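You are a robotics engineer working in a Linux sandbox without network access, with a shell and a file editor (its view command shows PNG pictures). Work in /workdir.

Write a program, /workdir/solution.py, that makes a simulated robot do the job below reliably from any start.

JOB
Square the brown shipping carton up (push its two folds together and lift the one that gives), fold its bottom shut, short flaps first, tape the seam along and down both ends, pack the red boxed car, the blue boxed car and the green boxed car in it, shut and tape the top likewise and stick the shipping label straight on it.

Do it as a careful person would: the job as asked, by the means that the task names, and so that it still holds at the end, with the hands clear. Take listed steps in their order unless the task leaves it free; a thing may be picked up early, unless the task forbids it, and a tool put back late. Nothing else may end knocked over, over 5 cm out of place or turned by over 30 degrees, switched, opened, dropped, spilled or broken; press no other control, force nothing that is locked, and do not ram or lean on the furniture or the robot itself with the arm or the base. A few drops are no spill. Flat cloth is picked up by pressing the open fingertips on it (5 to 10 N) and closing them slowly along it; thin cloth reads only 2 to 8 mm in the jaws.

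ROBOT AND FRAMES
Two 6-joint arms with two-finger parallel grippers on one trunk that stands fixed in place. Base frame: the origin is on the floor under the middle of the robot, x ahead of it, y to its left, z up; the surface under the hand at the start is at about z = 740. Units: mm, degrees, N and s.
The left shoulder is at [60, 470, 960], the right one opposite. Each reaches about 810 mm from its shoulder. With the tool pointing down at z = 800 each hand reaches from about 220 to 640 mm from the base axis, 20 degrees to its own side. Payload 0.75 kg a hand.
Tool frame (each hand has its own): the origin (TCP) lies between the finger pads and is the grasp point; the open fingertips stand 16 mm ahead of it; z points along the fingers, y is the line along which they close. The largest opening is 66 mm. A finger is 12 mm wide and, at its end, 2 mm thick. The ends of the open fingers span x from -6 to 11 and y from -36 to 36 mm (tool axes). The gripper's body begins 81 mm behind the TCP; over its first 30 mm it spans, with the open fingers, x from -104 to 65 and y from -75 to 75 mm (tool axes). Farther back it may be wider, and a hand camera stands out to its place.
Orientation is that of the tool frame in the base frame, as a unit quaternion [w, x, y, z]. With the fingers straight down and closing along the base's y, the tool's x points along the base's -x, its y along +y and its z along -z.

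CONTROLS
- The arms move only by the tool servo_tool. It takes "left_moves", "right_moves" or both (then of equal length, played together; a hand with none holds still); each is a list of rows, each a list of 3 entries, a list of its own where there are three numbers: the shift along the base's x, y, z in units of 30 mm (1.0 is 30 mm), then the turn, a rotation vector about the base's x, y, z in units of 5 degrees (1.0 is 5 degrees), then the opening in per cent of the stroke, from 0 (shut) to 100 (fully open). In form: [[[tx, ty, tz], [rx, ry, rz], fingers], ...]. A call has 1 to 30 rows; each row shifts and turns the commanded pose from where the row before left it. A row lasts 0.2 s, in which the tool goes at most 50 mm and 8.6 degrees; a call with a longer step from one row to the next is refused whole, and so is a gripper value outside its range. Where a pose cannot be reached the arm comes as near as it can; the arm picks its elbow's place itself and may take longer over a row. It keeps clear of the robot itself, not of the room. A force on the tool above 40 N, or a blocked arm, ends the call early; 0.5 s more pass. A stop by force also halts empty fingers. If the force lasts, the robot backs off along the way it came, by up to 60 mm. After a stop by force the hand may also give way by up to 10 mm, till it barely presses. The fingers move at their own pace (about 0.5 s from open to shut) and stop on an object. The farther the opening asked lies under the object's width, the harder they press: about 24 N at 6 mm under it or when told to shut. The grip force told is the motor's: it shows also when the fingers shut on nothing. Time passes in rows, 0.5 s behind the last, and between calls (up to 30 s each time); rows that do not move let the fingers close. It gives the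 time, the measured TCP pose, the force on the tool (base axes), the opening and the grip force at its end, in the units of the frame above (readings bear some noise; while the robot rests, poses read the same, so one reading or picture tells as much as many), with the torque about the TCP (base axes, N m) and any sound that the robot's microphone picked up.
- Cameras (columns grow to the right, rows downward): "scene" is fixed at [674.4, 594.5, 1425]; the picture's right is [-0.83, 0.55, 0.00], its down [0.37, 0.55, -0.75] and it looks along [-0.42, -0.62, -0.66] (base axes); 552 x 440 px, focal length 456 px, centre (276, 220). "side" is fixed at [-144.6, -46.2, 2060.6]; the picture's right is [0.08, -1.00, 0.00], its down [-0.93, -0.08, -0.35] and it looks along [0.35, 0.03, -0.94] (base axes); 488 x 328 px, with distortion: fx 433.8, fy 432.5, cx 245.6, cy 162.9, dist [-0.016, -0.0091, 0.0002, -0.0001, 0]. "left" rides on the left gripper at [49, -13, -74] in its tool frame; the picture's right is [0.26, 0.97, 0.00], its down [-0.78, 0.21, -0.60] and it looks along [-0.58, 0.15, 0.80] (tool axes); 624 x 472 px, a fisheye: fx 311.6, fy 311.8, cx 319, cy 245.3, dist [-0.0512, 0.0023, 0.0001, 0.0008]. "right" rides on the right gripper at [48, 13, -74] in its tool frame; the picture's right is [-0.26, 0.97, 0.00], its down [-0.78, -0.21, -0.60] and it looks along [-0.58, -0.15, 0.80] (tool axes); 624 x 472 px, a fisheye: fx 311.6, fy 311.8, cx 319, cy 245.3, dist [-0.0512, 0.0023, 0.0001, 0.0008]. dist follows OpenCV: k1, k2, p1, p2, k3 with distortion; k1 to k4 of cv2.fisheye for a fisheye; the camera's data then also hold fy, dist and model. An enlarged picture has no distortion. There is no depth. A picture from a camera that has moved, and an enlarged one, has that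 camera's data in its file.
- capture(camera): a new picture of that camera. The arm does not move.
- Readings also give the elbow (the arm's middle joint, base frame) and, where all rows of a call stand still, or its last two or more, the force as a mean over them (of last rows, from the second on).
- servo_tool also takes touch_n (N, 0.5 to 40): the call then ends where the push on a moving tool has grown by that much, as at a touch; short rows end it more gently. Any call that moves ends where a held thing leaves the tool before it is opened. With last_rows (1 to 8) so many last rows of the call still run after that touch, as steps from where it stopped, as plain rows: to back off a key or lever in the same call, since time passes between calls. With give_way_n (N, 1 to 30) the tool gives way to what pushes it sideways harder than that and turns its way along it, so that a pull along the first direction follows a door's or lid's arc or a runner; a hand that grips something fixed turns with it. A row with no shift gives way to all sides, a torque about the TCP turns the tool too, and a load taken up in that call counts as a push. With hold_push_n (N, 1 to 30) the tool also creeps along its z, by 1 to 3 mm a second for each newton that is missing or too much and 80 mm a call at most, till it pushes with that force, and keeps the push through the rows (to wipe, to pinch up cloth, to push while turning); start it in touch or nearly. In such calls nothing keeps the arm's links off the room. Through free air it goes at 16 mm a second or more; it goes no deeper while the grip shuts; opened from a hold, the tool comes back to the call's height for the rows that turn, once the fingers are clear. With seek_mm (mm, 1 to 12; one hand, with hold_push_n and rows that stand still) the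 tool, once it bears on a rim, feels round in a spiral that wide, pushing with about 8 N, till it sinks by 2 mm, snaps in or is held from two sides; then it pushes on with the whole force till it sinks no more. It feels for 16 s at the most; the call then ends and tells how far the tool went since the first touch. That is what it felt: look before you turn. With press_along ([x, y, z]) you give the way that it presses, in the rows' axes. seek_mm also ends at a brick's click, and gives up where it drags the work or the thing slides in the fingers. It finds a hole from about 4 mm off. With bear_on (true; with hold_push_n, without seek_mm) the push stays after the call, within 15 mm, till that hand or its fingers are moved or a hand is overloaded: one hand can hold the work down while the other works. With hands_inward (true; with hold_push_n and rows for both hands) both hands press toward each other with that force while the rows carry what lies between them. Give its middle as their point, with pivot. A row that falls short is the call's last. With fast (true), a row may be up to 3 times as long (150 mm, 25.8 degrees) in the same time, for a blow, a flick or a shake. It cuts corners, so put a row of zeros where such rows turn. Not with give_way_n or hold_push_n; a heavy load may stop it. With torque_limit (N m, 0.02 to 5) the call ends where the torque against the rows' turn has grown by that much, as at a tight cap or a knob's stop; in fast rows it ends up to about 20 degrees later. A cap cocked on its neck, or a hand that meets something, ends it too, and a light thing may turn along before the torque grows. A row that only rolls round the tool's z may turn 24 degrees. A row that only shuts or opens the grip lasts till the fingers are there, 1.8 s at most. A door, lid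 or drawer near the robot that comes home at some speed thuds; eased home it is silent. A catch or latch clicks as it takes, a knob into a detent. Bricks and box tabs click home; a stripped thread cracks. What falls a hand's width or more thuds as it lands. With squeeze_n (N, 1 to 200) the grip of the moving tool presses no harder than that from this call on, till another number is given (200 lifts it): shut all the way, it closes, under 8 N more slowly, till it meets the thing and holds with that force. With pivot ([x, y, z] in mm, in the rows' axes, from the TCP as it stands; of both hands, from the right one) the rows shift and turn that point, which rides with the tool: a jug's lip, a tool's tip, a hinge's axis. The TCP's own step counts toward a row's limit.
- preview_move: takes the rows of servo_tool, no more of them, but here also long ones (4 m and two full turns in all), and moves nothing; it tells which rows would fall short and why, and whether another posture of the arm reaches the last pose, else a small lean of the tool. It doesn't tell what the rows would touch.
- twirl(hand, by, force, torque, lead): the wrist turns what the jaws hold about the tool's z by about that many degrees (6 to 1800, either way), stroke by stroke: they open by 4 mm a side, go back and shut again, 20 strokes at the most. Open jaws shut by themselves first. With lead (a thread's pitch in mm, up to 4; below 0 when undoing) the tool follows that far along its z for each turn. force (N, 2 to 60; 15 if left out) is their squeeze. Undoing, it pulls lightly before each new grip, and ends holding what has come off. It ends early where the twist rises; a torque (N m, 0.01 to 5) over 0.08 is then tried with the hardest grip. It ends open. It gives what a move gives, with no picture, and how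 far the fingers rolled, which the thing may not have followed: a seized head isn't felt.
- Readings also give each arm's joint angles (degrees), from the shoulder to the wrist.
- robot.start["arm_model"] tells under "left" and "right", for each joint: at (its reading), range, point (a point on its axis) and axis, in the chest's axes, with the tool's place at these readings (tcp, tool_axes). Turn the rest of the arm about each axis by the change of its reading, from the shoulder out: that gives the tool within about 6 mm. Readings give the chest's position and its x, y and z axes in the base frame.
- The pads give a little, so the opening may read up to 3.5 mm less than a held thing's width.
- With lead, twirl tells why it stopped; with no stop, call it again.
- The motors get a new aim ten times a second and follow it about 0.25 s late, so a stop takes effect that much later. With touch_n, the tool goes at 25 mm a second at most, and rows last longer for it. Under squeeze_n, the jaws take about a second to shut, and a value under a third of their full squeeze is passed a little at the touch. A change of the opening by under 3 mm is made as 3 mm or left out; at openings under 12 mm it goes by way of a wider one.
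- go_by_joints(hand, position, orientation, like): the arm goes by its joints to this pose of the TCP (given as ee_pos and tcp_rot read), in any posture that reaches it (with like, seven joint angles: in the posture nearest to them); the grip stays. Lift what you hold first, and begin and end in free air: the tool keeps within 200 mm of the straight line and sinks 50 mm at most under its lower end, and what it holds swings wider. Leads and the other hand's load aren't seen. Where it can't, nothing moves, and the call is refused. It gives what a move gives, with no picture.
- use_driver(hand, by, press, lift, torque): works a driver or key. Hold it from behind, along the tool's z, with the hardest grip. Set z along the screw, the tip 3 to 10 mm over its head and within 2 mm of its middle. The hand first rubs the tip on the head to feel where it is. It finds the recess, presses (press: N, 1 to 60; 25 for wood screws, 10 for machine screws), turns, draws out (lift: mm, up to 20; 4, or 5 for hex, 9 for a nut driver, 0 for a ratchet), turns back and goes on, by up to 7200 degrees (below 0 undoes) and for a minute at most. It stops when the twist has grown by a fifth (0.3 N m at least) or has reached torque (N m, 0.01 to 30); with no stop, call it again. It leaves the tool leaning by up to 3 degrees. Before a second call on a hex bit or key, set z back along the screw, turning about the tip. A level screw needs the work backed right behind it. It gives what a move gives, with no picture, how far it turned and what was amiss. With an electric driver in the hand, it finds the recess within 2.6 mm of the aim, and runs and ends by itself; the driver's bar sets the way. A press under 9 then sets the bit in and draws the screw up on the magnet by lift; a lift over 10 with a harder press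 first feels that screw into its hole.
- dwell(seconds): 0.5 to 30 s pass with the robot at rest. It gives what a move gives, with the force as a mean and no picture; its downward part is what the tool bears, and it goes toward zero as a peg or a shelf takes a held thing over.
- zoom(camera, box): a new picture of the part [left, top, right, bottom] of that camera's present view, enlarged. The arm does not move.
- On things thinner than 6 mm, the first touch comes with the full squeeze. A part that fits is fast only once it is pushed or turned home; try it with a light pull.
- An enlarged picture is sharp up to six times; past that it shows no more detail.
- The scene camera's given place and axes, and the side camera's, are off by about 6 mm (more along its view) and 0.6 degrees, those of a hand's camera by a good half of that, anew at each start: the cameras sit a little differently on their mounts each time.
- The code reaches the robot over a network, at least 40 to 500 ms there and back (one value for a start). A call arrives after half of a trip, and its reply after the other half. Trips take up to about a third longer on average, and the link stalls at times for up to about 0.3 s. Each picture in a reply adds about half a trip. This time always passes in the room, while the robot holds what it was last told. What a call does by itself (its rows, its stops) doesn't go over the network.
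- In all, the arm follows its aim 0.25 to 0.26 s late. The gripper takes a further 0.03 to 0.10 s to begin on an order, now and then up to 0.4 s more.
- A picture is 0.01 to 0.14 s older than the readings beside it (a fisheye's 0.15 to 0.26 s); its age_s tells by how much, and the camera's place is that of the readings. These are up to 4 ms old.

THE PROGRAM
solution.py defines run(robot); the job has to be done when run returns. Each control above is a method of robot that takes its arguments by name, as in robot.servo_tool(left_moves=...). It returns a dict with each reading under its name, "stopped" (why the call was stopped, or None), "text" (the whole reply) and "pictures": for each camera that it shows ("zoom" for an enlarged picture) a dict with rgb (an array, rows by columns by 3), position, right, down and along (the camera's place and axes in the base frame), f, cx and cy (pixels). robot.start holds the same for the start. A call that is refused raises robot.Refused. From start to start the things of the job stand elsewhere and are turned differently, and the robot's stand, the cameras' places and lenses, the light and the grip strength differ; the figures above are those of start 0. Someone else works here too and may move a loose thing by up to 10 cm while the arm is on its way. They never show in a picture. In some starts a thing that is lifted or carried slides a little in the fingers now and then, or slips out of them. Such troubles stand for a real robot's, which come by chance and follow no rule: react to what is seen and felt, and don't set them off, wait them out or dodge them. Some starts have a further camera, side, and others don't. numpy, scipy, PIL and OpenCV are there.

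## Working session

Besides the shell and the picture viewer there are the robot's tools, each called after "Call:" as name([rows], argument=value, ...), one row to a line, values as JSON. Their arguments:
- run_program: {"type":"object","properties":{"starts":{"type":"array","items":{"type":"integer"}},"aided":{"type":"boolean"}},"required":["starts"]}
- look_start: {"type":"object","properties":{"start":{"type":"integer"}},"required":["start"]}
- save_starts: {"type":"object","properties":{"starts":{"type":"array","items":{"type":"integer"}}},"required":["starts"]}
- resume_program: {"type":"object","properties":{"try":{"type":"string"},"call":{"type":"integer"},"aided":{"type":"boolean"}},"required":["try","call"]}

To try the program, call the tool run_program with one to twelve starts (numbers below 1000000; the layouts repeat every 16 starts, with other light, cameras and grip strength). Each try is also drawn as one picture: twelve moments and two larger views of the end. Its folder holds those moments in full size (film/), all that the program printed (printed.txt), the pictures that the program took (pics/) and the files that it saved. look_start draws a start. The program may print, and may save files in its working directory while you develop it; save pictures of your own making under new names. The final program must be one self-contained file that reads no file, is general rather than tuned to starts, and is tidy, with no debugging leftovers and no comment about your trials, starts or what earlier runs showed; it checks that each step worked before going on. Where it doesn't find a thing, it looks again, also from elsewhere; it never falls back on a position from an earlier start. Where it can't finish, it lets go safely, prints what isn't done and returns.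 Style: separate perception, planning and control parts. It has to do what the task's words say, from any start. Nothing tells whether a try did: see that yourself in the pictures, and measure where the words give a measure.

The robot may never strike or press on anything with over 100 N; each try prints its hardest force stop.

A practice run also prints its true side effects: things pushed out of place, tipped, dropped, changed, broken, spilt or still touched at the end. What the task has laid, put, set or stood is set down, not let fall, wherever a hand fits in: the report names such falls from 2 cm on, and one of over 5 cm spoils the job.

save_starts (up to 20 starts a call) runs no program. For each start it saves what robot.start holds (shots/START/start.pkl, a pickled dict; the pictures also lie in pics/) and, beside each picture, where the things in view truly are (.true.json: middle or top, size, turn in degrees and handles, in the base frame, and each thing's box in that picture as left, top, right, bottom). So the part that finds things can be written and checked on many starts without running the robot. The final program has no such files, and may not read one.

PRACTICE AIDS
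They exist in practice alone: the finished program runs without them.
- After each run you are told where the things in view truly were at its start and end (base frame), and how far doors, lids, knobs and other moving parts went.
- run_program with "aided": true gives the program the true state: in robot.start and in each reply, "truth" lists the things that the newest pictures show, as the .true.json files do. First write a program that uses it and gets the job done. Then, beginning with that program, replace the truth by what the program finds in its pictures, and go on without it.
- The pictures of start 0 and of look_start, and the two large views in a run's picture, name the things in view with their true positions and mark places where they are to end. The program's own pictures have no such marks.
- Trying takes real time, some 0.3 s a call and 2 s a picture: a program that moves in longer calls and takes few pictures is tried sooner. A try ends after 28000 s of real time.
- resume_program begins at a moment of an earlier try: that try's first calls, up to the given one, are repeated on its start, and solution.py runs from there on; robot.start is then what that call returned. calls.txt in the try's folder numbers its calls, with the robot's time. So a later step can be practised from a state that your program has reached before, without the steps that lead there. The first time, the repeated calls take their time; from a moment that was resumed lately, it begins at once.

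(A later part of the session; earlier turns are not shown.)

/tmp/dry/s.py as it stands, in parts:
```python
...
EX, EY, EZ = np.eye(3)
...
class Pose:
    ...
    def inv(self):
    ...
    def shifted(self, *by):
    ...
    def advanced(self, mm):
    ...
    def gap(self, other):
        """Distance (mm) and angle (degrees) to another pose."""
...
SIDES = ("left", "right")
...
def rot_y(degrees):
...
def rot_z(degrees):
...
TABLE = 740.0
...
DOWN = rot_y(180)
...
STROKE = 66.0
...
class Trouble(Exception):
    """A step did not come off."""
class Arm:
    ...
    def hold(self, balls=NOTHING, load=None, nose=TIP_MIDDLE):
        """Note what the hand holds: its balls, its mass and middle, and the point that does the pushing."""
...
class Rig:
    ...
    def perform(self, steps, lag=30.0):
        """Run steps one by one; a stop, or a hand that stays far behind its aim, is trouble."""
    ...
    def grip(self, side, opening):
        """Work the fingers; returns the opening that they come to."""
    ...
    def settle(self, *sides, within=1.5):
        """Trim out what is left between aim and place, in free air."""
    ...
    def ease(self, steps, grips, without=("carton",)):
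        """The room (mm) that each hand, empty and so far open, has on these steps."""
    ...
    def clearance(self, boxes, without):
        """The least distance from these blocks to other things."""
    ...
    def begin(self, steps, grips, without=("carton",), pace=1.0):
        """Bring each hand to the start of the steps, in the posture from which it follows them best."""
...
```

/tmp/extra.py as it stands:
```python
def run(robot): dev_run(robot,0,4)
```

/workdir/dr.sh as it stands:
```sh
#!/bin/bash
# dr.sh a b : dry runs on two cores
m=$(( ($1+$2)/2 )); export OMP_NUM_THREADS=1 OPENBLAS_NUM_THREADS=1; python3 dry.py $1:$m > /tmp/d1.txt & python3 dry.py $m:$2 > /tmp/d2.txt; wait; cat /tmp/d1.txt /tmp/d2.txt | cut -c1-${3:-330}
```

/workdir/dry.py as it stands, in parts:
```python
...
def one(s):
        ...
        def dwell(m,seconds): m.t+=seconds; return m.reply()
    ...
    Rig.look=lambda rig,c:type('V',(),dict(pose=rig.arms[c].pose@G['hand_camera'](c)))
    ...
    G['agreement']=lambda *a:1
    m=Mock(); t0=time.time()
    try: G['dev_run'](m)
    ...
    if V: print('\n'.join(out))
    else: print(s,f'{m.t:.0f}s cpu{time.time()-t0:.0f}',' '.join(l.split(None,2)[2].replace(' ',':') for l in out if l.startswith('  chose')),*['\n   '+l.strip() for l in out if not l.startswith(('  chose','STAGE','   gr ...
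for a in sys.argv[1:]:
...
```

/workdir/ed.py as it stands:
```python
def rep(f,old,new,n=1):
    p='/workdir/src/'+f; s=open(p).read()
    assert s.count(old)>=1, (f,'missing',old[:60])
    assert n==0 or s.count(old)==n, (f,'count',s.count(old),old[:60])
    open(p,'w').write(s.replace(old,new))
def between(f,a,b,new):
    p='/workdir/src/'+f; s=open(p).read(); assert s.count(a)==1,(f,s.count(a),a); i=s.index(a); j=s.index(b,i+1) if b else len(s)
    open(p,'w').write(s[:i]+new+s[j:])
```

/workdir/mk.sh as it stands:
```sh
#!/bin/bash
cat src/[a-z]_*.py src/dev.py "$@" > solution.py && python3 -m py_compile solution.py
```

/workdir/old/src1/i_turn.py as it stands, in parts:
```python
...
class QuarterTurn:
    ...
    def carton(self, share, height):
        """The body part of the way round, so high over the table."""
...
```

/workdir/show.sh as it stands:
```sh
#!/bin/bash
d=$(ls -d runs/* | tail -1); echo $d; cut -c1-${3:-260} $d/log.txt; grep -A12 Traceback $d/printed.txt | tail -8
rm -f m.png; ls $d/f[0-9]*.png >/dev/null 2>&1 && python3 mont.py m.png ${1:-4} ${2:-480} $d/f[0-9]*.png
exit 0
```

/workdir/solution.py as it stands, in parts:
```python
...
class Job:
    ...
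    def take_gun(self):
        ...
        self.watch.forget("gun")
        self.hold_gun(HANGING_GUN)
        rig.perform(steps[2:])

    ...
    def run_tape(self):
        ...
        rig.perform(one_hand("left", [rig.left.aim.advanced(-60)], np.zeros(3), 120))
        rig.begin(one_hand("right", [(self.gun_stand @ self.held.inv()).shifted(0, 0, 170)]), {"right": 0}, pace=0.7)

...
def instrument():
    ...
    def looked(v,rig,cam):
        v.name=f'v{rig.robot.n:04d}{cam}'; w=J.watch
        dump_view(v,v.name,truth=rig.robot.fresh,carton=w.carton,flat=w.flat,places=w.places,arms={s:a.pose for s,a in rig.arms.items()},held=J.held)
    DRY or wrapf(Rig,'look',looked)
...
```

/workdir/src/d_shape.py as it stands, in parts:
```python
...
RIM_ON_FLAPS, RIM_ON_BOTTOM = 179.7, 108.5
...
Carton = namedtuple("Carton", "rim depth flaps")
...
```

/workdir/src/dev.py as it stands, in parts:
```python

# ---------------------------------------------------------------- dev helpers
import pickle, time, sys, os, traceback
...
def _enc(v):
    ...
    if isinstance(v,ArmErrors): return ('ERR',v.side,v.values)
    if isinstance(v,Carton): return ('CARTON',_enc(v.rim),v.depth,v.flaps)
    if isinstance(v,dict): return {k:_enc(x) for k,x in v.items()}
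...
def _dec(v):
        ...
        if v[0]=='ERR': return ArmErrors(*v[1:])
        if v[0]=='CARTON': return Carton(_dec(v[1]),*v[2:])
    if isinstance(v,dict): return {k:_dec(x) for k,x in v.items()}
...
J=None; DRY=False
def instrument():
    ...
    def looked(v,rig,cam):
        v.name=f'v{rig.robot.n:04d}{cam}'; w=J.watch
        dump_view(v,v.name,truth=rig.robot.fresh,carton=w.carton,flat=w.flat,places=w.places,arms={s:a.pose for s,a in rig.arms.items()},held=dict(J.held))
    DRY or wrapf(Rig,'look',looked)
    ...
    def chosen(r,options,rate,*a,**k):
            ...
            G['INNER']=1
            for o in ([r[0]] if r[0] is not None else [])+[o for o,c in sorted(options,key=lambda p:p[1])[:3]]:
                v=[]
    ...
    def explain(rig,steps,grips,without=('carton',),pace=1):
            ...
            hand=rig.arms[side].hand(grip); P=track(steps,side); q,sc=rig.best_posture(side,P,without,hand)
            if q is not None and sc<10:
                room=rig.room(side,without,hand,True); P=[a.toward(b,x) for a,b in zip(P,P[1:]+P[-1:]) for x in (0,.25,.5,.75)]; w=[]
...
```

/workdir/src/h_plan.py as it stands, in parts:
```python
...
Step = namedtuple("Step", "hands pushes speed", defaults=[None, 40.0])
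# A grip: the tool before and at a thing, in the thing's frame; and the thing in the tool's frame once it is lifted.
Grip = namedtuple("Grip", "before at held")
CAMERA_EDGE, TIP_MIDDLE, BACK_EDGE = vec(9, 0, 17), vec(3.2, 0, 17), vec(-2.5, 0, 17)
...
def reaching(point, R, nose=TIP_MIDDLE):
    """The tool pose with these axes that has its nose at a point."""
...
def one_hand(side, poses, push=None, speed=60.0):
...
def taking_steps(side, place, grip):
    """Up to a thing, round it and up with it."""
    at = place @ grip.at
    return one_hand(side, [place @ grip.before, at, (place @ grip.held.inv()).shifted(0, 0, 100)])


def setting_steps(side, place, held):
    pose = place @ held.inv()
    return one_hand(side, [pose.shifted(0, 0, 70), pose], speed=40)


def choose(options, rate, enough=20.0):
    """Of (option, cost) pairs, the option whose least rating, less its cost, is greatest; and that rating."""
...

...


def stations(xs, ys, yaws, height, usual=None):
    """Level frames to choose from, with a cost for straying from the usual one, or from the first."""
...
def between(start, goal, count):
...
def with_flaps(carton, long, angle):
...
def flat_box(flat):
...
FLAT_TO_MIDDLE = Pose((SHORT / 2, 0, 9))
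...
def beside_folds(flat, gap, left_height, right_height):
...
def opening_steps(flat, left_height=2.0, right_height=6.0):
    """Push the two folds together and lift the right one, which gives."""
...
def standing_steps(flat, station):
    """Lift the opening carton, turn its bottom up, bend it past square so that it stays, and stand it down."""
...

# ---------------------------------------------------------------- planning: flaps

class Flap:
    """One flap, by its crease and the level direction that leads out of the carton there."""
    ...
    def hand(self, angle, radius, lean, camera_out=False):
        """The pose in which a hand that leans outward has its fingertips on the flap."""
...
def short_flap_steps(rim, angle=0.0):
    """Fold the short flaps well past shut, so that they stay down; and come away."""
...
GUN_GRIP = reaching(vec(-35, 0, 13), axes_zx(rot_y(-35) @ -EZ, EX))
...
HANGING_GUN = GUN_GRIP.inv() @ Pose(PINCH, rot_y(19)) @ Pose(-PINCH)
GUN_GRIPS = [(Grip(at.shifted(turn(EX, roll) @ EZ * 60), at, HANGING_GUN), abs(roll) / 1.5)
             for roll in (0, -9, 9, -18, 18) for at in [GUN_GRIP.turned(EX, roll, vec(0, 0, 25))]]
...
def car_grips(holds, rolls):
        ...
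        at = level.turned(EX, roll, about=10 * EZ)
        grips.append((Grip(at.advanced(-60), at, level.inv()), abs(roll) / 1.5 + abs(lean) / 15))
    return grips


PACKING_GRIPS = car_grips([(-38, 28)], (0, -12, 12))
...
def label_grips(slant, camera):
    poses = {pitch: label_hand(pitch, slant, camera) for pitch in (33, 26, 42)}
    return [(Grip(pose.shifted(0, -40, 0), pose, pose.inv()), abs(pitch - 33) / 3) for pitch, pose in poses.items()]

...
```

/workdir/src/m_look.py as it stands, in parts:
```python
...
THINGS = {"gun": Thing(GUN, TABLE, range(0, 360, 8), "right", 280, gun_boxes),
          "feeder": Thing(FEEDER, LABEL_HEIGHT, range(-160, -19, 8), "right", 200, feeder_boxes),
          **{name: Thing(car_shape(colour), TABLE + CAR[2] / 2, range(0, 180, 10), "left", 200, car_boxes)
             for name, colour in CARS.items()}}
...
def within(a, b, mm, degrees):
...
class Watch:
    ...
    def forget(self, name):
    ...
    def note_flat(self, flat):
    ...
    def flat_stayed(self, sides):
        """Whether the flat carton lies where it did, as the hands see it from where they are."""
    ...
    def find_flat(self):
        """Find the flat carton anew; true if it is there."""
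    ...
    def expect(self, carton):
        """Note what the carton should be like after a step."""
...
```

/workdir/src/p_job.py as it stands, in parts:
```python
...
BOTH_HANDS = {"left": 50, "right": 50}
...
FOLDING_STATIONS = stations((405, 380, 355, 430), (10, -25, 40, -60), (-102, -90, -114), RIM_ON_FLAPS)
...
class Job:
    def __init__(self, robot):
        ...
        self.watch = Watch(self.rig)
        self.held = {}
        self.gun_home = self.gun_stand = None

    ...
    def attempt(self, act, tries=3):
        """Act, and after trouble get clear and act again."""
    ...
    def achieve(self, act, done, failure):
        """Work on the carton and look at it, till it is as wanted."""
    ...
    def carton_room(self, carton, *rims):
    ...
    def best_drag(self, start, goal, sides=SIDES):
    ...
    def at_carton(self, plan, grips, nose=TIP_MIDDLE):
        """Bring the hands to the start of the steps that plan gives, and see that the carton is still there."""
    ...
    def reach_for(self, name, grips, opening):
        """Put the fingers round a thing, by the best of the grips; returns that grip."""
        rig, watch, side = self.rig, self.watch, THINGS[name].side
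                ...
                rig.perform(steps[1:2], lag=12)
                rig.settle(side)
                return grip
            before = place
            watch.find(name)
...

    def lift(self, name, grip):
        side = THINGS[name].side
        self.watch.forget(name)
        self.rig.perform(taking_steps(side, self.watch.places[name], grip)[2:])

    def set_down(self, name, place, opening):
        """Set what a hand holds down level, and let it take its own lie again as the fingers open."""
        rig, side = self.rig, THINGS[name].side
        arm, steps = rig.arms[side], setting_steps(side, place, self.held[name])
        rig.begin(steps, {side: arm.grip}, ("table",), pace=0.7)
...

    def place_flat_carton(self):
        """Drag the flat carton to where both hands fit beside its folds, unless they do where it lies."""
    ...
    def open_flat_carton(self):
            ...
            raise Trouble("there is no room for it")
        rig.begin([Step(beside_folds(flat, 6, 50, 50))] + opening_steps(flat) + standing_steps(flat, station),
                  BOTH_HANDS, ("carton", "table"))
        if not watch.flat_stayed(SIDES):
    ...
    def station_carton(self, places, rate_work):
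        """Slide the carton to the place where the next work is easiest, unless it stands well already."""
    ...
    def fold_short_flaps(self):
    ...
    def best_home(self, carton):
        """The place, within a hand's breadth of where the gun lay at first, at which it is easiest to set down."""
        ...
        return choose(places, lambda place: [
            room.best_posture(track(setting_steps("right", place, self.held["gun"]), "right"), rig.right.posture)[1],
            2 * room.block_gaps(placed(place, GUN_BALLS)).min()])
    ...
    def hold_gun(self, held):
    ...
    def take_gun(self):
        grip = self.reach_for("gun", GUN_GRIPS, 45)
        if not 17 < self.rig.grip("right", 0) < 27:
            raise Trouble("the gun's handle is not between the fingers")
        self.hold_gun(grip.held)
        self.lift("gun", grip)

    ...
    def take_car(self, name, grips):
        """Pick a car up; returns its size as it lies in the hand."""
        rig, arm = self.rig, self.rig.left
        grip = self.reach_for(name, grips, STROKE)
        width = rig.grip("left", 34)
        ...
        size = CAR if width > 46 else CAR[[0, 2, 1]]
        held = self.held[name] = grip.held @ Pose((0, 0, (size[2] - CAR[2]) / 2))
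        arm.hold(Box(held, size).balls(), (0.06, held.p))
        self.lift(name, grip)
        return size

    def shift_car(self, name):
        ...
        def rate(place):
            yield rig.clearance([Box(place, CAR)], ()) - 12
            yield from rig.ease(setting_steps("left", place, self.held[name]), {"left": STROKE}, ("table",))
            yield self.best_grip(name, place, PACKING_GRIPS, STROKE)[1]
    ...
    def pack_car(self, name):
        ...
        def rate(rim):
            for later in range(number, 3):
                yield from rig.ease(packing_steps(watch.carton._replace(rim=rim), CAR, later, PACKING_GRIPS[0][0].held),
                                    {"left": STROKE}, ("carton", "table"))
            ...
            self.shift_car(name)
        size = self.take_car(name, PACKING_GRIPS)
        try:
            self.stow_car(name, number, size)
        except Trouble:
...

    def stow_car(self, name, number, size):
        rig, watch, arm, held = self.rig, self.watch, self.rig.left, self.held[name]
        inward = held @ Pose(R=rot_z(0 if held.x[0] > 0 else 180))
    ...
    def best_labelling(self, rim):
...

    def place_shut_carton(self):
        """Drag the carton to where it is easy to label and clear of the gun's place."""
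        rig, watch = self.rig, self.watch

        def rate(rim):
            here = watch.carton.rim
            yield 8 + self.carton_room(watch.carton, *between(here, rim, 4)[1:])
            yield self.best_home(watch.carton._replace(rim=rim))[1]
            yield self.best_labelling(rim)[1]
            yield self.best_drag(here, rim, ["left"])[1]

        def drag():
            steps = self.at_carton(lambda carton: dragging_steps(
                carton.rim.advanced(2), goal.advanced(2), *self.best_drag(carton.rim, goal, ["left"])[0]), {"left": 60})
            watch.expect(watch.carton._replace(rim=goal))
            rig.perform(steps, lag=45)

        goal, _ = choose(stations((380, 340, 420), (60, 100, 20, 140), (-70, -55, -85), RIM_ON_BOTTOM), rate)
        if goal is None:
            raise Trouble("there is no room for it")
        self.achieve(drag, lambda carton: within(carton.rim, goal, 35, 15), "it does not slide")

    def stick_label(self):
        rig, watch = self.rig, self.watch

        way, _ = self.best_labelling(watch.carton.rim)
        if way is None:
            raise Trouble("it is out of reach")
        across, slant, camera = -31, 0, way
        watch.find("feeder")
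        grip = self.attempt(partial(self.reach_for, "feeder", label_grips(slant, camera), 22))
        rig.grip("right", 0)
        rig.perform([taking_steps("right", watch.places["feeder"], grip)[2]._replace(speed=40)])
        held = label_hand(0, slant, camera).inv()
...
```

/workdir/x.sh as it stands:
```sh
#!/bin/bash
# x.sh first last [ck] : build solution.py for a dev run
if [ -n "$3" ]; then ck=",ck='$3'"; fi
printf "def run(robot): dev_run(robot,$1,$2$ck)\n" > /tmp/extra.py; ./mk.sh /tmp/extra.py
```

```bash
cd /workdir; python3 - <<'E'
from ed import *
between('h_plan.py','DRAGS =','# ------','''DRAGS = [((side, roll, lean), abs(lean) / 5) for side in SIDES for roll in range(0, 360, 45) for lean in (0, -20, 20, -35)]


def dragging_steps(start, goal, side, roll, lean):
    """One hand presses its spread fingertips on a level face, at the start frame, and drags that to the goal."""
    path = [frame @ reaching(np.zeros(3), rot_z(roll) @ rot_y(lean) @ DOWN) for frame in between(start, goal, 4)]
    friction = 2.0 * (goal.p - start.p) / max(goal.gap(start)[0], 20)
    return (one_hand(side, [path[0].shifted(0, 0, 45), path[0]], np.zeros(3), 40) + one_hand(side, path[:1], -7 * EZ)
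            + one_hand(side, path[1:], friction - 7 * EZ, 50) + one_hand(side, path[-1:], -7 * EZ)
            + one_hand(side, [path[-1], path[-1].shifted(0, 0, 45)], np.zeros(3)))


''')
between('h_plan.py','def setting_steps','def choose','''def setting_steps(side, place, held):
    pose = place @ held.inv()
    return one_hand(side, [pose.shifted(0, 0, 100), pose], speed=40)


''')
rep('h_plan.py','''    at = place @ grip.at
    return one_hand(side, [place @ grip.before, at, (place @ grip.held.inv()).shifted(0, 0, 100)])''','''    return one_hand(side, [place @ grip.before, place @ grip.at, (place @ grip.level).shifted(0, 0, 100)])''')
rep('h_plan.py','''# A grip: the tool before and at a thing, in the thing's frame; and the thing in the tool's frame once it is lifted.
Grip = namedtuple("Grip", "before at held")''','''# A grip: the tool before a thing, at it, and once the pads have set the thing square to them; all in the thing's frame.
Grip = namedtuple("Grip", "before at level")''')
rep('h_plan.py','at, HANGING_GUN), abs','at, GUN_GRIP), abs')
rep('h_plan.py','at, level.inv())','at, level)')
rep('h_plan.py','pose, pose.inv()), abs','pose, pose), abs')
rep('h_plan.py','''def setting_steps(side, place, held):
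    pose = place @ held.inv()
''','''def setting_steps(side, place, grip):
    pose = place @ grip.level
''')
rep('p_job.py','''        self.held = {}
''','''        self.grips = {}
        self.held = None
''')
rep('p_job.py','''                rig.settle(side)
                return grip''','''                rig.settle(side)
                self.grips[name] = grip
                return''')
rep('p_job.py','by the best of the grips; returns that grip.','by the best of the grips.')
rep('p_job.py','''    def lift(self, name, grip):
        side = THINGS[name].side
        self.watch.forget(name)
        self.rig.perform(taking_steps(side, self.watch.places[name], grip)[2:])''','''    def lift(self, name):
        self.watch.forget(name)
        self.rig.perform(taking_steps(THINGS[name].side, self.watch.places[name], self.grips[name])[2:])''')
rep('p_job.py','''        """Set what a hand holds down level, and let it take its own lie again as the fingers open."""
''','')
rep('p_job.py','setting_steps(side, place, self.held[name])','setting_steps(side, place, self.grips[name])')
rep('p_job.py','setting_steps("left", place, self.held[name])','setting_steps("left", place, self.grips[name])')
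rep('p_job.py','setting_steps("right", place, self.held["gun"])','setting_steps("right", place, self.grips["gun"])')
rep('p_job.py','self.held["gun"]','self.held',0)
rep('p_job.py','grip = self.reach_for("gun"','self.reach_for("gun"')
rep('p_job.py','''self.hold_gun(grip.held)
        self.lift("gun", grip)''','''self.hold_gun(HANGING_GUN)
        self.lift("gun")''')
rep('p_job.py','grip = self.reach_for(name, grips, STROKE)','self.reach_for(name, grips, STROKE)')
rep('p_job.py','held = self.held[name] = grip.held @','held = self.grips[name].level.inv() @')
rep('p_job.py','''        self.lift(name, grip)
        return size''','''        self.lift(name)
        return held, size''')
rep('p_job.py','returns its size as it lies in the hand.',"returns its frame in the tool's, and its size as it lies.")
rep('p_job.py','PACKING_GRIPS[0][0].held','PACKING_GRIPS[0][0].level.inv()')
rep('p_job.py','size = self.take_car(name, PACKING_GRIPS)','held, size = self.take_car(name, PACKING_GRIPS)')
rep('p_job.py','self.stow_car(name, number, size)','self.stow_car(name, number, held, size)')
rep('p_job.py','''def stow_car(self, name, number, size):
        rig, watch, arm, held = self.rig, self.watch, self.rig.left, self.held[name]''','''def stow_car(self, name, number, held, size):
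        rig, watch, arm = self.rig, self.watch, self.rig.left''')
rep('p_job.py','''grip = self.attempt(partial(self.reach_for, "feeder"''','''self.attempt(partial(self.reach_for, "feeder"''')
rep('p_job.py','watch.places["feeder"], grip)[2]','watch.places["feeder"], self.grips["feeder"])[2]')
rep('p_job.py','''        rig.begin(one_hand("right", [(self.gun_stand @ self.held.inv()).shifted(0, 0, 170)]), {"right": 0}, pace=0.7)''','''        rig.begin(one_hand("right", [(self.gun_stand @ GUN_GRIP).shifted(0, 0, 190)]), {"right": 0}, pace=0.7)''')
between('p_job.py','    def place_flat_carton','        rig.begin([Step(beside_folds(flat, 6, 50, 50))] + opening_steps(flat) + standing','''    def best_standing(self, flat):
        """Where the carton is best stood up after it has been opened here."""
        def rate(rim):
            yield self.carton_room(Carton(rim, RIM_ON_FLAPS, np.zeros(4)), rim)
            yield from self.rig.ease(squaring_steps(flat, rim), BOTH_HANDS, ("carton", "table"))
            yield from self.rig.ease(short_flap_steps(rim)[0], BOTH_HANDS)

        return choose(FOLDING_STATIONS, rate)

    def place_flat_carton(self):
        """Drag the flat carton to where both hands fit beside its folds, unless they do where it lies."""
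        rig, watch = self.rig, self.watch

        def rate(middle):
            flat = middle @ FLAT_TO_MIDDLE.inv()
            if middle is not here:
                yield 5 + rig.clearance([flat_box(frame @ FLAT_TO_MIDDLE.inv()) for frame in between(here, middle, 5)[1:]],
                                        ("carton",))
            yield from rig.ease(squaring_steps(flat, flat)[:9], BOTH_HANDS, ("carton", "table"))
            yield 6 + self.best_standing(flat)[1]
            if middle is not here:
                yield self.best_drag(here, middle)[1]

        for _ in range(3):
            here = watch.flat @ FLAT_TO_MIDDLE
            places = stations(range(320, 470, 30), range(-110, 101, 30), range(-115, -74, 10), here.p[2] - TABLE, here)
            goal, _ = choose([(place, 6 + cost / 2) for place, cost in places] + [(here, 0)], rate, 14)
            if goal in (None, here):
                return
            way, _ = self.best_drag(here, goal)
            steps, side = dragging_steps(here, goal, *way), way[0]
            rig.arms[side].hold()
            rig.begin(steps, {side: 60}, ("carton", "table"))
            if watch.flat_stayed([side]):
                rig.perform(steps, lag=45)
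                watch.note_flat(goal @ FLAT_TO_MIDDLE.inv())
            if not watch.find_flat():
                raise Trouble("the flat carton is lost")

    def open_flat_carton(self):
        rig, watch = self.rig, self.watch
        flat = watch.flat
        for arm in rig.arms.values():
            arm.nose = CAMERA_EDGE
        station, _ = self.best_standing(flat)
        if station is None:
            raise Trouble("there is no room for it")
''')
rep('p_job.py','''        rig.begin([Step(beside_folds(flat, 6, 50, 50))] + opening_steps(flat) + standing_steps(flat, station),
                  BOTH_HANDS, ("carton", "table"))''','''        rig.begin(squaring_steps(flat, station), BOTH_HANDS, ("carton", "table"))''')
rep('h_plan.py','''

# ---------------------------------------------------------------- planning: flaps''','''

def squaring_steps(flat, station):
    return [Step(beside_folds(flat, 6, 50, 50))] + opening_steps(flat) + standing_steps(flat, station)


# ---------------------------------------------------------------- planning: flaps''')
between('p_job.py','    def place_shut_carton','    def stick_label','''    def place_shut_carton(self):
        """Drag the carton to where it is easy to label and clear of the gun's place."""
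        rig, watch = self.rig, self.watch
        here = watch.carton.rim

        def rate(rim):
            if rim is not here:
                yield 8 + self.carton_room(watch.carton, *between(here, rim, 4)[1:])
            yield self.best_labelling(rim)[1]
            yield self.best_home(watch.carton._replace(rim=rim))[1]
            if rim is not here:
                yield self.best_drag(here, rim, ["left"])[1]

        def plan(carton):
            way, _ = self.best_drag(carton.rim, goal, ["left"])
            if way is None:
                raise Trouble("it is out of reach")
            return dragging_steps(carton.rim.advanced(2), goal.advanced(2), *way)

        def drag():
            steps = self.at_carton(plan, {"left": 60})
            watch.expect(watch.carton._replace(rim=goal))
            rig.perform(steps, lag=45)

        places = stations((380, 340, 420), (60, 100, 20, 140), (-70, -55, -85), RIM_ON_BOTTOM)
        goal, _ = choose([(rim, cost + 9) for rim, cost in places] + [(here, 0)], rate)
        if goal not in (None, here):
            self.achieve(drag, lambda carton: within(carton.rim, goal, 35, 15), "it does not slide")

''')
rep('dev.py','held=dict(J.held))','held=J.held)')
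rep('dev.py',"for o in ([r[0]] if r[0] is not None else [])+[o for o,c in sorted(options,key=lambda p:p[1])[:3]]:","for o in ([r[0]] if r[0] is not None else [o for o,c in sorted(options,key=lambda p:p[1])[:2]]):")
rep('dev.py',"if q is not None and sc<10:","if q is not None and sc<5:")
rep('dev.py',"    if isinstance(v,Carton): return","    if isinstance(v,Grip): return ('GRIP',*map(_enc,v))\n    if isinstance(v,Carton): return")
rep('dev.py',"        if v[0]=='CARTON'","        if v[0]=='GRIP': return Grip(*map(_dec,v[1:]))\n        if v[0]=='CARTON'")
E
sed -i "s/print(s,f'{m.t:.0f}s cpu{time.time()-t0:.0f}',' '.join(l.split(None,2)\[2\].replace(' ',':') for l in out if l.startswith('  chose'))/print(s,f'{m.t:.0f}s cpu{time.time()-t0:.0f}',' '.join(l.split(None,2)[2].replace(' ',':') for l in out if l.startswith('  chose') and '-c' in sys.argv)/" dry.py; time ./dr.sh 0 16 200
```

```text
0 1135s cpu80  
   rated best_grip G(-47,0,25)(6,-3,-8) 3 
   tight reach_for right 3 4 robot step1.0 (52,30,123,-18,64,-42) 
   tight set_down right 4 2 feeder label step0.5 (58,20,123,-30,63,-32) 
   rated place_flat_carton (410,10,749)-85 2 4 4 9 18 
   rated place_flat_carton (410,10,749)-85 4 4 9 
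   rated best_standing (380,40,920)-102 74 4 3 29 29 
   tight open_flat_carton left 4 6 blue car box step6.0 (33,31,114,35,28,98) 
   tight open_flat_carton right 3 5 feeder body step21.0 (20,52,81,87,93,145) 
   WARN open_flat_carton right feeder body 1 
   rated best_grip G(33,-2,19)(5,2,-9) -1
1 1113s cpu42 
2 1150s cpu46  
   rated place_shut_carton (380,60,848)-70 79 3 20 19
3 1107s cpu58 
4 1079s cpu40  
   rated best_labelling -1 29 3 
   rated best_grip G(3,-57,9)(0,8,-5) 3 
   tight reach_for right 3 5 gun roll step0.2 (16,25,131,167,33,-84)
5 1115s cpu56 
6 1123s cpu49  
   rated place_shut_carton (380,60,848)-70 79 -1 20 20
7 1103s cpu40  
   rated best_grip G(33,0,19)(5,0,-9) -16
8 1137s cpu65  
   rated best_labelling -1 29 3 
   rated best_grip G(3,-57,9)(0,8,-5) 3 
   tight reach_for right 3 5 gun roll step0.5 (19,25,131,163,33,-82)
9 1147s cpu51 
10 1144s cpu43  
   rated best_grip G(-33,0,19)(-5,0,-9) -inf 
   rated best_grip G(33,0,19)(5,0,-9) -inf
11 1152s cpu41  
   rated best_grip G(-33,0,19)(-5,0,-9) -inf 
   rated best_grip G(33,0,19)(5,0,-9) -inf
12 1107s cpu47  
   rated make_room (292,-388,740)-66 90 9 78 2 
   tight set_down right 3 3 robot step1.0 (54,24,135,-42,48,-24)
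13 1122s cpu51 
14 1106s cpu46  
   tight set_down right 3 6 feeder label step0.5 (61,20,123,-40,57,-41) 
   rated best_grip G(33,0,19)(5,0,-9) -4
15 1123s cpu50 
real	6m53.244s
user	13m22.229s
sys	0m0.619s
```

```bash
cd /workdir; ./x.sh 3 13 081_start1
```

```text
(no output)
```

Call:
resume_program(try="081_start1", call=132, aided=true)

```text
start 1: the program ran to its end; ended at 418 s after 70 calls; force stops 0; side effects: none; picture: runs/083_start1/film.png
truly, at the start (base frame, mm): brown shipping carton middle [495.0, 66.0, 742.0], turned -103.0 degrees; red boxed car middle [405.0, 366.0, 761.0], turned -53.0 degrees; brown shipping carton inside top [449.0, 76.0, 816.0], turned -103.0 degrees; blue boxed car middle [659.0, 246.0, 761.0], turned -18.0 degrees; green boxed car middle [543.0, 375.0, 761.0], turned -80.0 degrees; shipping label middle [643.0, -376.0, 815.0], turned -59.0 degrees; brown shipping carton left bottom flap middle [417.0, 112.0, 748.0], turned to 0.0 degrees (shut 90.0, open 0.0); brown shipping carton back bottom flap middle [375.0, -56.0, 751.0], turned to 0.0 degrees (shut 90.0, open 0.0); brown shipping carton front bottom flap middle [407.0, 86.0, 742.0], turned to 0.0 degrees (shut 90.0, open 0.0); brown shipping carton left wall middle [501.0, 93.0, 748.0], turned to 2.0 degrees (shut 90.0, open 0.0); brown shipping carton back wall middle [463.0, -75.0, 751.0], turned to 178.0 degrees (shut 90.0, open 0.0); brown shipping carton left top flap middle [585.0, 74.0, 748.0], turned to 0.0 degrees (shut 90.0, open 0.0); brown shipping carton front top flap middle [583.0, 46.0, 742.0], turned to 0.0 degrees (shut 90.0, open 0.0); brown shipping carton back top flap middle [551.0, -95.0, 751.0], turned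 to 0.0 degrees (shut 90.0, open 0.0)
truly, at the end (base frame, mm): brown shipping carton middle [328.0, 23.0, 866.0], turned -99.0 degrees; red boxed car middle [405.0, 366.0, 761.0], turned -53.0 degrees; brown shipping carton inside top [401.0, 11.0, 914.0], turned -99.0 degrees; blue boxed car middle [659.0, 246.0, 761.0], turned -18.0 degrees; green boxed car middle [543.0, 375.0, 761.0], turned -80.0 degrees; shipping label middle [643.0, -376.0, 815.0], turned -59.0 degrees; brown shipping carton right bottom flap middle [391.0, -55.0, 922.0], turned to 80.7 degrees (shut 90.0, open 0.0); brown shipping carton left bottom flap middle [411.0, 74.0, 921.0], turned to 81.2 degrees (shut 90.0, open 0.0); brown shipping carton back bottom flap middle [474.0, -4.0, 957.0], turned to 0.0 degrees (shut 90.0, open 0.0); brown shipping carton right wall middle [385.0, -91.0, 866.0], turned to 88.6 degrees (shut 90.0, open 0.0); brown shipping carton left wall middle [418.0, 110.0, 866.0], turned to 88.6 degrees (shut 90.0, open 0.0); brown shipping carton front bottom flap middle [328.0, 23.0, 957.0], turned to 0.0 degrees (shut 90.0, open 0.0); brown shipping carton back wall middle [474.0, -4.0, 866.0], turned to 91.4 degrees (shut 90.0, open 0.0); brown shipping carton right top flap middle [385.0, -91.0, 780.0], turned to -0.0 degrees (shut 90.0, open 0.0); brown shipping carton left top flap middle [418.0, 110.0, 780.0], turned to 0.0 degrees (shut 90.0, open 0.0); brown shipping carton back top flap middle [475.0, -4.0, 776.0], turned to -1.1 degrees (shut 90.0, open 0.0)
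truly, parts that move: brown shipping carton left bottom flap turns from 90 (shut) to 0 (open) degrees: 0 at the start, 0 to 134.4 on the way, 81.2 at the end; brown shipping carton back bottom flap turns from 90 (shut) to 0 (open) degrees: 0 at the start, 0 to 0 on the way, 0 at the end; brown shipping carton front bottom flap turns from 90 (shut) to 0 (open) degrees: 0 at the start, 0 to 0 on the way, 0 at the end; brown shipping carton left wall turns from 90 (shut) to 0 (open) degrees: 2 at the start, 2 to 135 on the way, 88.6 at the end; brown shipping carton back wall turns from 90 (shut) to 0 (open) degrees: 178 at the start, 45 to 178 on the way, 91.4 at the end; brown shipping carton left top flap turns from 90 (shut) to 0 (open) degrees: 0 at the start, 0 to 0 on the way, 0 at the end; brown shipping carton front top flap turns from 90 (shut) to 0 (open) degrees: 0 at the start, 0 to 2.4 on the way, 1.7 at the end; brown shipping carton back top flap turns from 90 (shut) to 0 (open) degrees: 0 at the start, -1.2 to 0 on the way, -1.1 at the end
```

```bash
cd /workdir; ./show.sh 2 640 330
```

```text
runs/083_start1
STAGE 3 folding the bottom's short flaps call 132 clock 283.3 cpu 1
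  chose best_place (400,9,920)-102 20
  fit carton_stayed card 0138l,0139r (401,8,920)-102 d [ 0.7 -0.8 -0.2] a0.72 
   do fold 2170 #148 (0,0,0)/(-1,-1,0) (0,0,-1)/(-1,-1,0) (2,1,0)/(-1,-1,1) (0,-1,0)/(-2,0,0) (0,0,1)/(-2,1,-1) (3,4,-1)/(0,-2,-4) (5,6,0)/(0,-4,-2) (0,-1,2)/(-1,0,1) (2,5,-3)/(-2,-6,-5)
   do fold 2175 #152 (0,-2,2)/(0,1,0) (1,0,3)/(-1,-1,0) (-2,-2,0)/(-1,0,2)
  carton 0154l,0156r (398,11,920)-100 d (-1,2,0) (79,1,79,0) skew1 a0.78 | btf=-1 ftf=1.7 lbf=80.7 lw=88.7 rbf=80.6 err(-2,0) 0
  fit carton_stayed card 0162l,0163r (399,10,920)-100 d [ 0.4 -0.7 -0.1] a0.69 
   do fold 2170 #172 (0,0,2)/(-1,1,0) (-1,-2,0)/(0,0,-1) (8,7,1)/(4,-5,-1) (8,6,4)/(4,-6,2) (8,5,5)/(4,-4,3) (6,1,7)/(4,-2,4) (4,1,5)/(3,-1,3) (2,-1,4)/(0,2,5) (3,5,-4)/(-1,-5,-4)
   do fold 2175 #176 (2,0,1)/(0,1,1) (2,1,2)/(-1,-1,-1) (0,-1,2)/(-2,1,0)
  carton 0178l,0180r (397,9,920)-100 d (-1,-2,0) (79,2,79,0) skew2 a0.79 | btf=-1 ftf=1.6 lbf=81.2 lw=88.6 rbf=80.6 err(-3,-2) 0
  fit carton_stayed card 0184l,0185r (399,11,920)-100 d [1.9 1.5 0.3] a0.68 
   do fold 2170 #194 (1,0,1)/(0,-1,-1) (3,0,0)/(-1,0,0) (11,9,1)/(3,-6,-1) (11,7,4)/(4,-6,1) (9,5,6)/(4,-4,2) (7,2,6)/(3,-2,5) (5,2,5)/(2,-1,3) (2,-2,6)/(0,1,5) (4,5,-2)/(-1,-6,-4)
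   do fold 2175 #198 (1,-1,1)/(0,0,0) (2,-1,2)/(0,-1,1) (1,0,0)/(-1,-1,1)
  carton 0200l,0202r (397,11,920)-99 d (0,2,0) (79,1,79,0) skew1 a0.76 | btf=-1.1 ftf=1.7 lbf=81.2 lw=88.6 rbf=80.7 err(-2,0) -0
  TROUBLE 202 a short flap stays up @ _run_code:88 <module>:74 run:2637 fold_short_flaps:2179 achieve:1939
GAVE UP Trouble('a short flap stays up')
```

```bash
cd /workdir; python3 - <<'E'
from ed import *
between('p_job.py','    def fold_short_flaps','    def fold_long_flaps','''    def fold_short_flaps(self):
        rig, watch = self.rig, self.watch

        def fold():
            steps = self.at_carton(lambda carton: short_flap_steps(carton.rim, min(0, *carton.flaps[::2]))[0], BOTH_HANDS)
            rig.perform(steps[:-1])
            rig.perform(steps[-1:], lag=14)
            rig.dwell(10)
            rig.perform(short_flap_steps(watch.carton.rim)[1])
            watch.expect(with_flaps(watch.carton, False, 80))

        self.station_carton(FOLDING_STATIONS, lambda rim: rig.ease(short_flap_steps(rim)[0], BOTH_HANDS))
        self.achieve(fold, lambda carton: min(carton.flaps[::2]) > 75, "a short flap stays up")

''')
between('h_plan.py','    def angle_at','    def hand(self','')
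E
./x.sh 3 13 081_start1
```

```text
(no output)
```

Call:
resume_program(try="081_start1", call=132, aided=true)

```text
start 1: the program ran to its end; ended at 1260 s after 492 calls; force stops 0; side effects: ship gun is still touched; picture: runs/084_start1/film.png
truly, at the start (base frame, mm): brown shipping carton middle [495.0, 66.0, 742.0], turned -103.0 degrees; red boxed car middle [405.0, 366.0, 761.0], turned -53.0 degrees; brown shipping carton inside top [449.0, 76.0, 816.0], turned -103.0 degrees; blue boxed car middle [659.0, 246.0, 761.0], turned -18.0 degrees; green boxed car middle [543.0, 375.0, 761.0], turned -80.0 degrees; shipping label middle [643.0, -376.0, 815.0], turned -59.0 degrees; brown shipping carton left bottom flap middle [417.0, 112.0, 748.0], turned to 0.0 degrees (shut 90.0, open 0.0); brown shipping carton back bottom flap middle [375.0, -56.0, 751.0], turned to 0.0 degrees (shut 90.0, open 0.0); brown shipping carton front bottom flap middle [407.0, 86.0, 742.0], turned to 0.0 degrees (shut 90.0, open 0.0); brown shipping carton left wall middle [501.0, 93.0, 748.0], turned to 2.0 degrees (shut 90.0, open 0.0); brown shipping carton back wall middle [463.0, -75.0, 751.0], turned to 178.0 degrees (shut 90.0, open 0.0); brown shipping carton left top flap middle [585.0, 74.0, 748.0], turned to 0.0 degrees (shut 90.0, open 0.0); brown shipping carton front top flap middle [583.0, 46.0, 742.0], turned to 0.0 degrees (shut 90.0, open 0.0); brown shipping carton back top flap middle [551.0, -95.0, 751.0], turned to 0.0 degrees (shut 90.0, open 0.0)
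truly, at the end (base frame, mm): brown shipping carton middle [327.0, 3.0, 795.0], turned 129.0 degrees; red boxed car middle [424.0, -2.0, 769.0], turned -139.0 degrees; brown shipping carton inside top [384.0, 50.0, 748.0], turned 129.0 degrees; blue boxed car middle [344.0, 109.0, 769.0], turned -139.0 degrees; green boxed car middle [387.0, 55.0, 767.0], turned -142.0 degrees; shipping label middle [643.0, -376.0, 815.0], turned -59.0 degrees; red tape gun middle [390.0, -326.0, 947.0], turned -50.0 degrees; brown shipping carton back top flap middle [414.0, 73.0, 848.0], turned to 90.3 degrees (shut 90.0, open 0.0); brown shipping carton right top flap middle [344.0, 100.0, 844.0], turned to 90.0 degrees (shut 90.0, open 0.0); brown shipping carton back wall middle [442.0, 96.0, 795.0], turned to 90.0 degrees (shut 90.0, open 0.0); brown shipping carton front top flap middle [355.0, 26.0, 848.0], turned to 90.0 degrees (shut 90.0, open 0.0); brown shipping carton right wall middle [320.0, 129.0, 795.0], turned to 90.0 degrees (shut 90.0, open 0.0); brown shipping carton left top flap middle [426.0, -1.0, 844.0], turned to 90.0 degrees (shut 90.0, open 0.0); brown shipping carton right bottom flap middle [344.0, 100.0, 745.0], turned to 89.7 degrees (shut 90.0, open 0.0); brown shipping carton back bottom flap middle [414.0, 73.0, 742.0], turned to 90.0 degrees (shut 90.0, open 0.0); brown shipping carton left wall middle [449.0, -29.0, 795.0], turned to 90.0 degrees (shut 90.0, open 0.0)
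truly, parts that move: brown shipping carton left bottom flap turns from 90 (shut) to 0 (open) degrees: 0 at the start, 0 to 134.2 on the way, 89.7 at the end; brown shipping carton back bottom flap turns from 90 (shut) to 0 (open) degrees: 0 at the start, 0 to 90.3 on the way, 90 at the end; brown shipping carton front bottom flap turns from 90 (shut) to 0 (open) degrees: 0 at the start, 0 to 90.3 on the way, 90 at the end; brown shipping carton left wall turns from 90 (shut) to 0 (open) degrees: 2 at the start, 2 to 90.5 on the way, 90 at the end; brown shipping carton back wall turns from 90 (shut) to 0 (open) degrees: 178 at the start, 89.5 to 178 on the way, 90 at the end; brown shipping carton left top flap turns from 90 (shut) to 0 (open) degrees: 0 at the start, 0 to 134.3 on the way, 90 at the end; brown shipping carton front top flap turns from 90 (shut) to 0 (open) degrees: 0 at the start, -43.9 to 90.3 on the way, 90 at the end; brown shipping carton back top flap turns from 90 (shut) to 0 (open) degrees: 0 at the start, -44.8 to 90.3 on the way, 90.3 at the end
```

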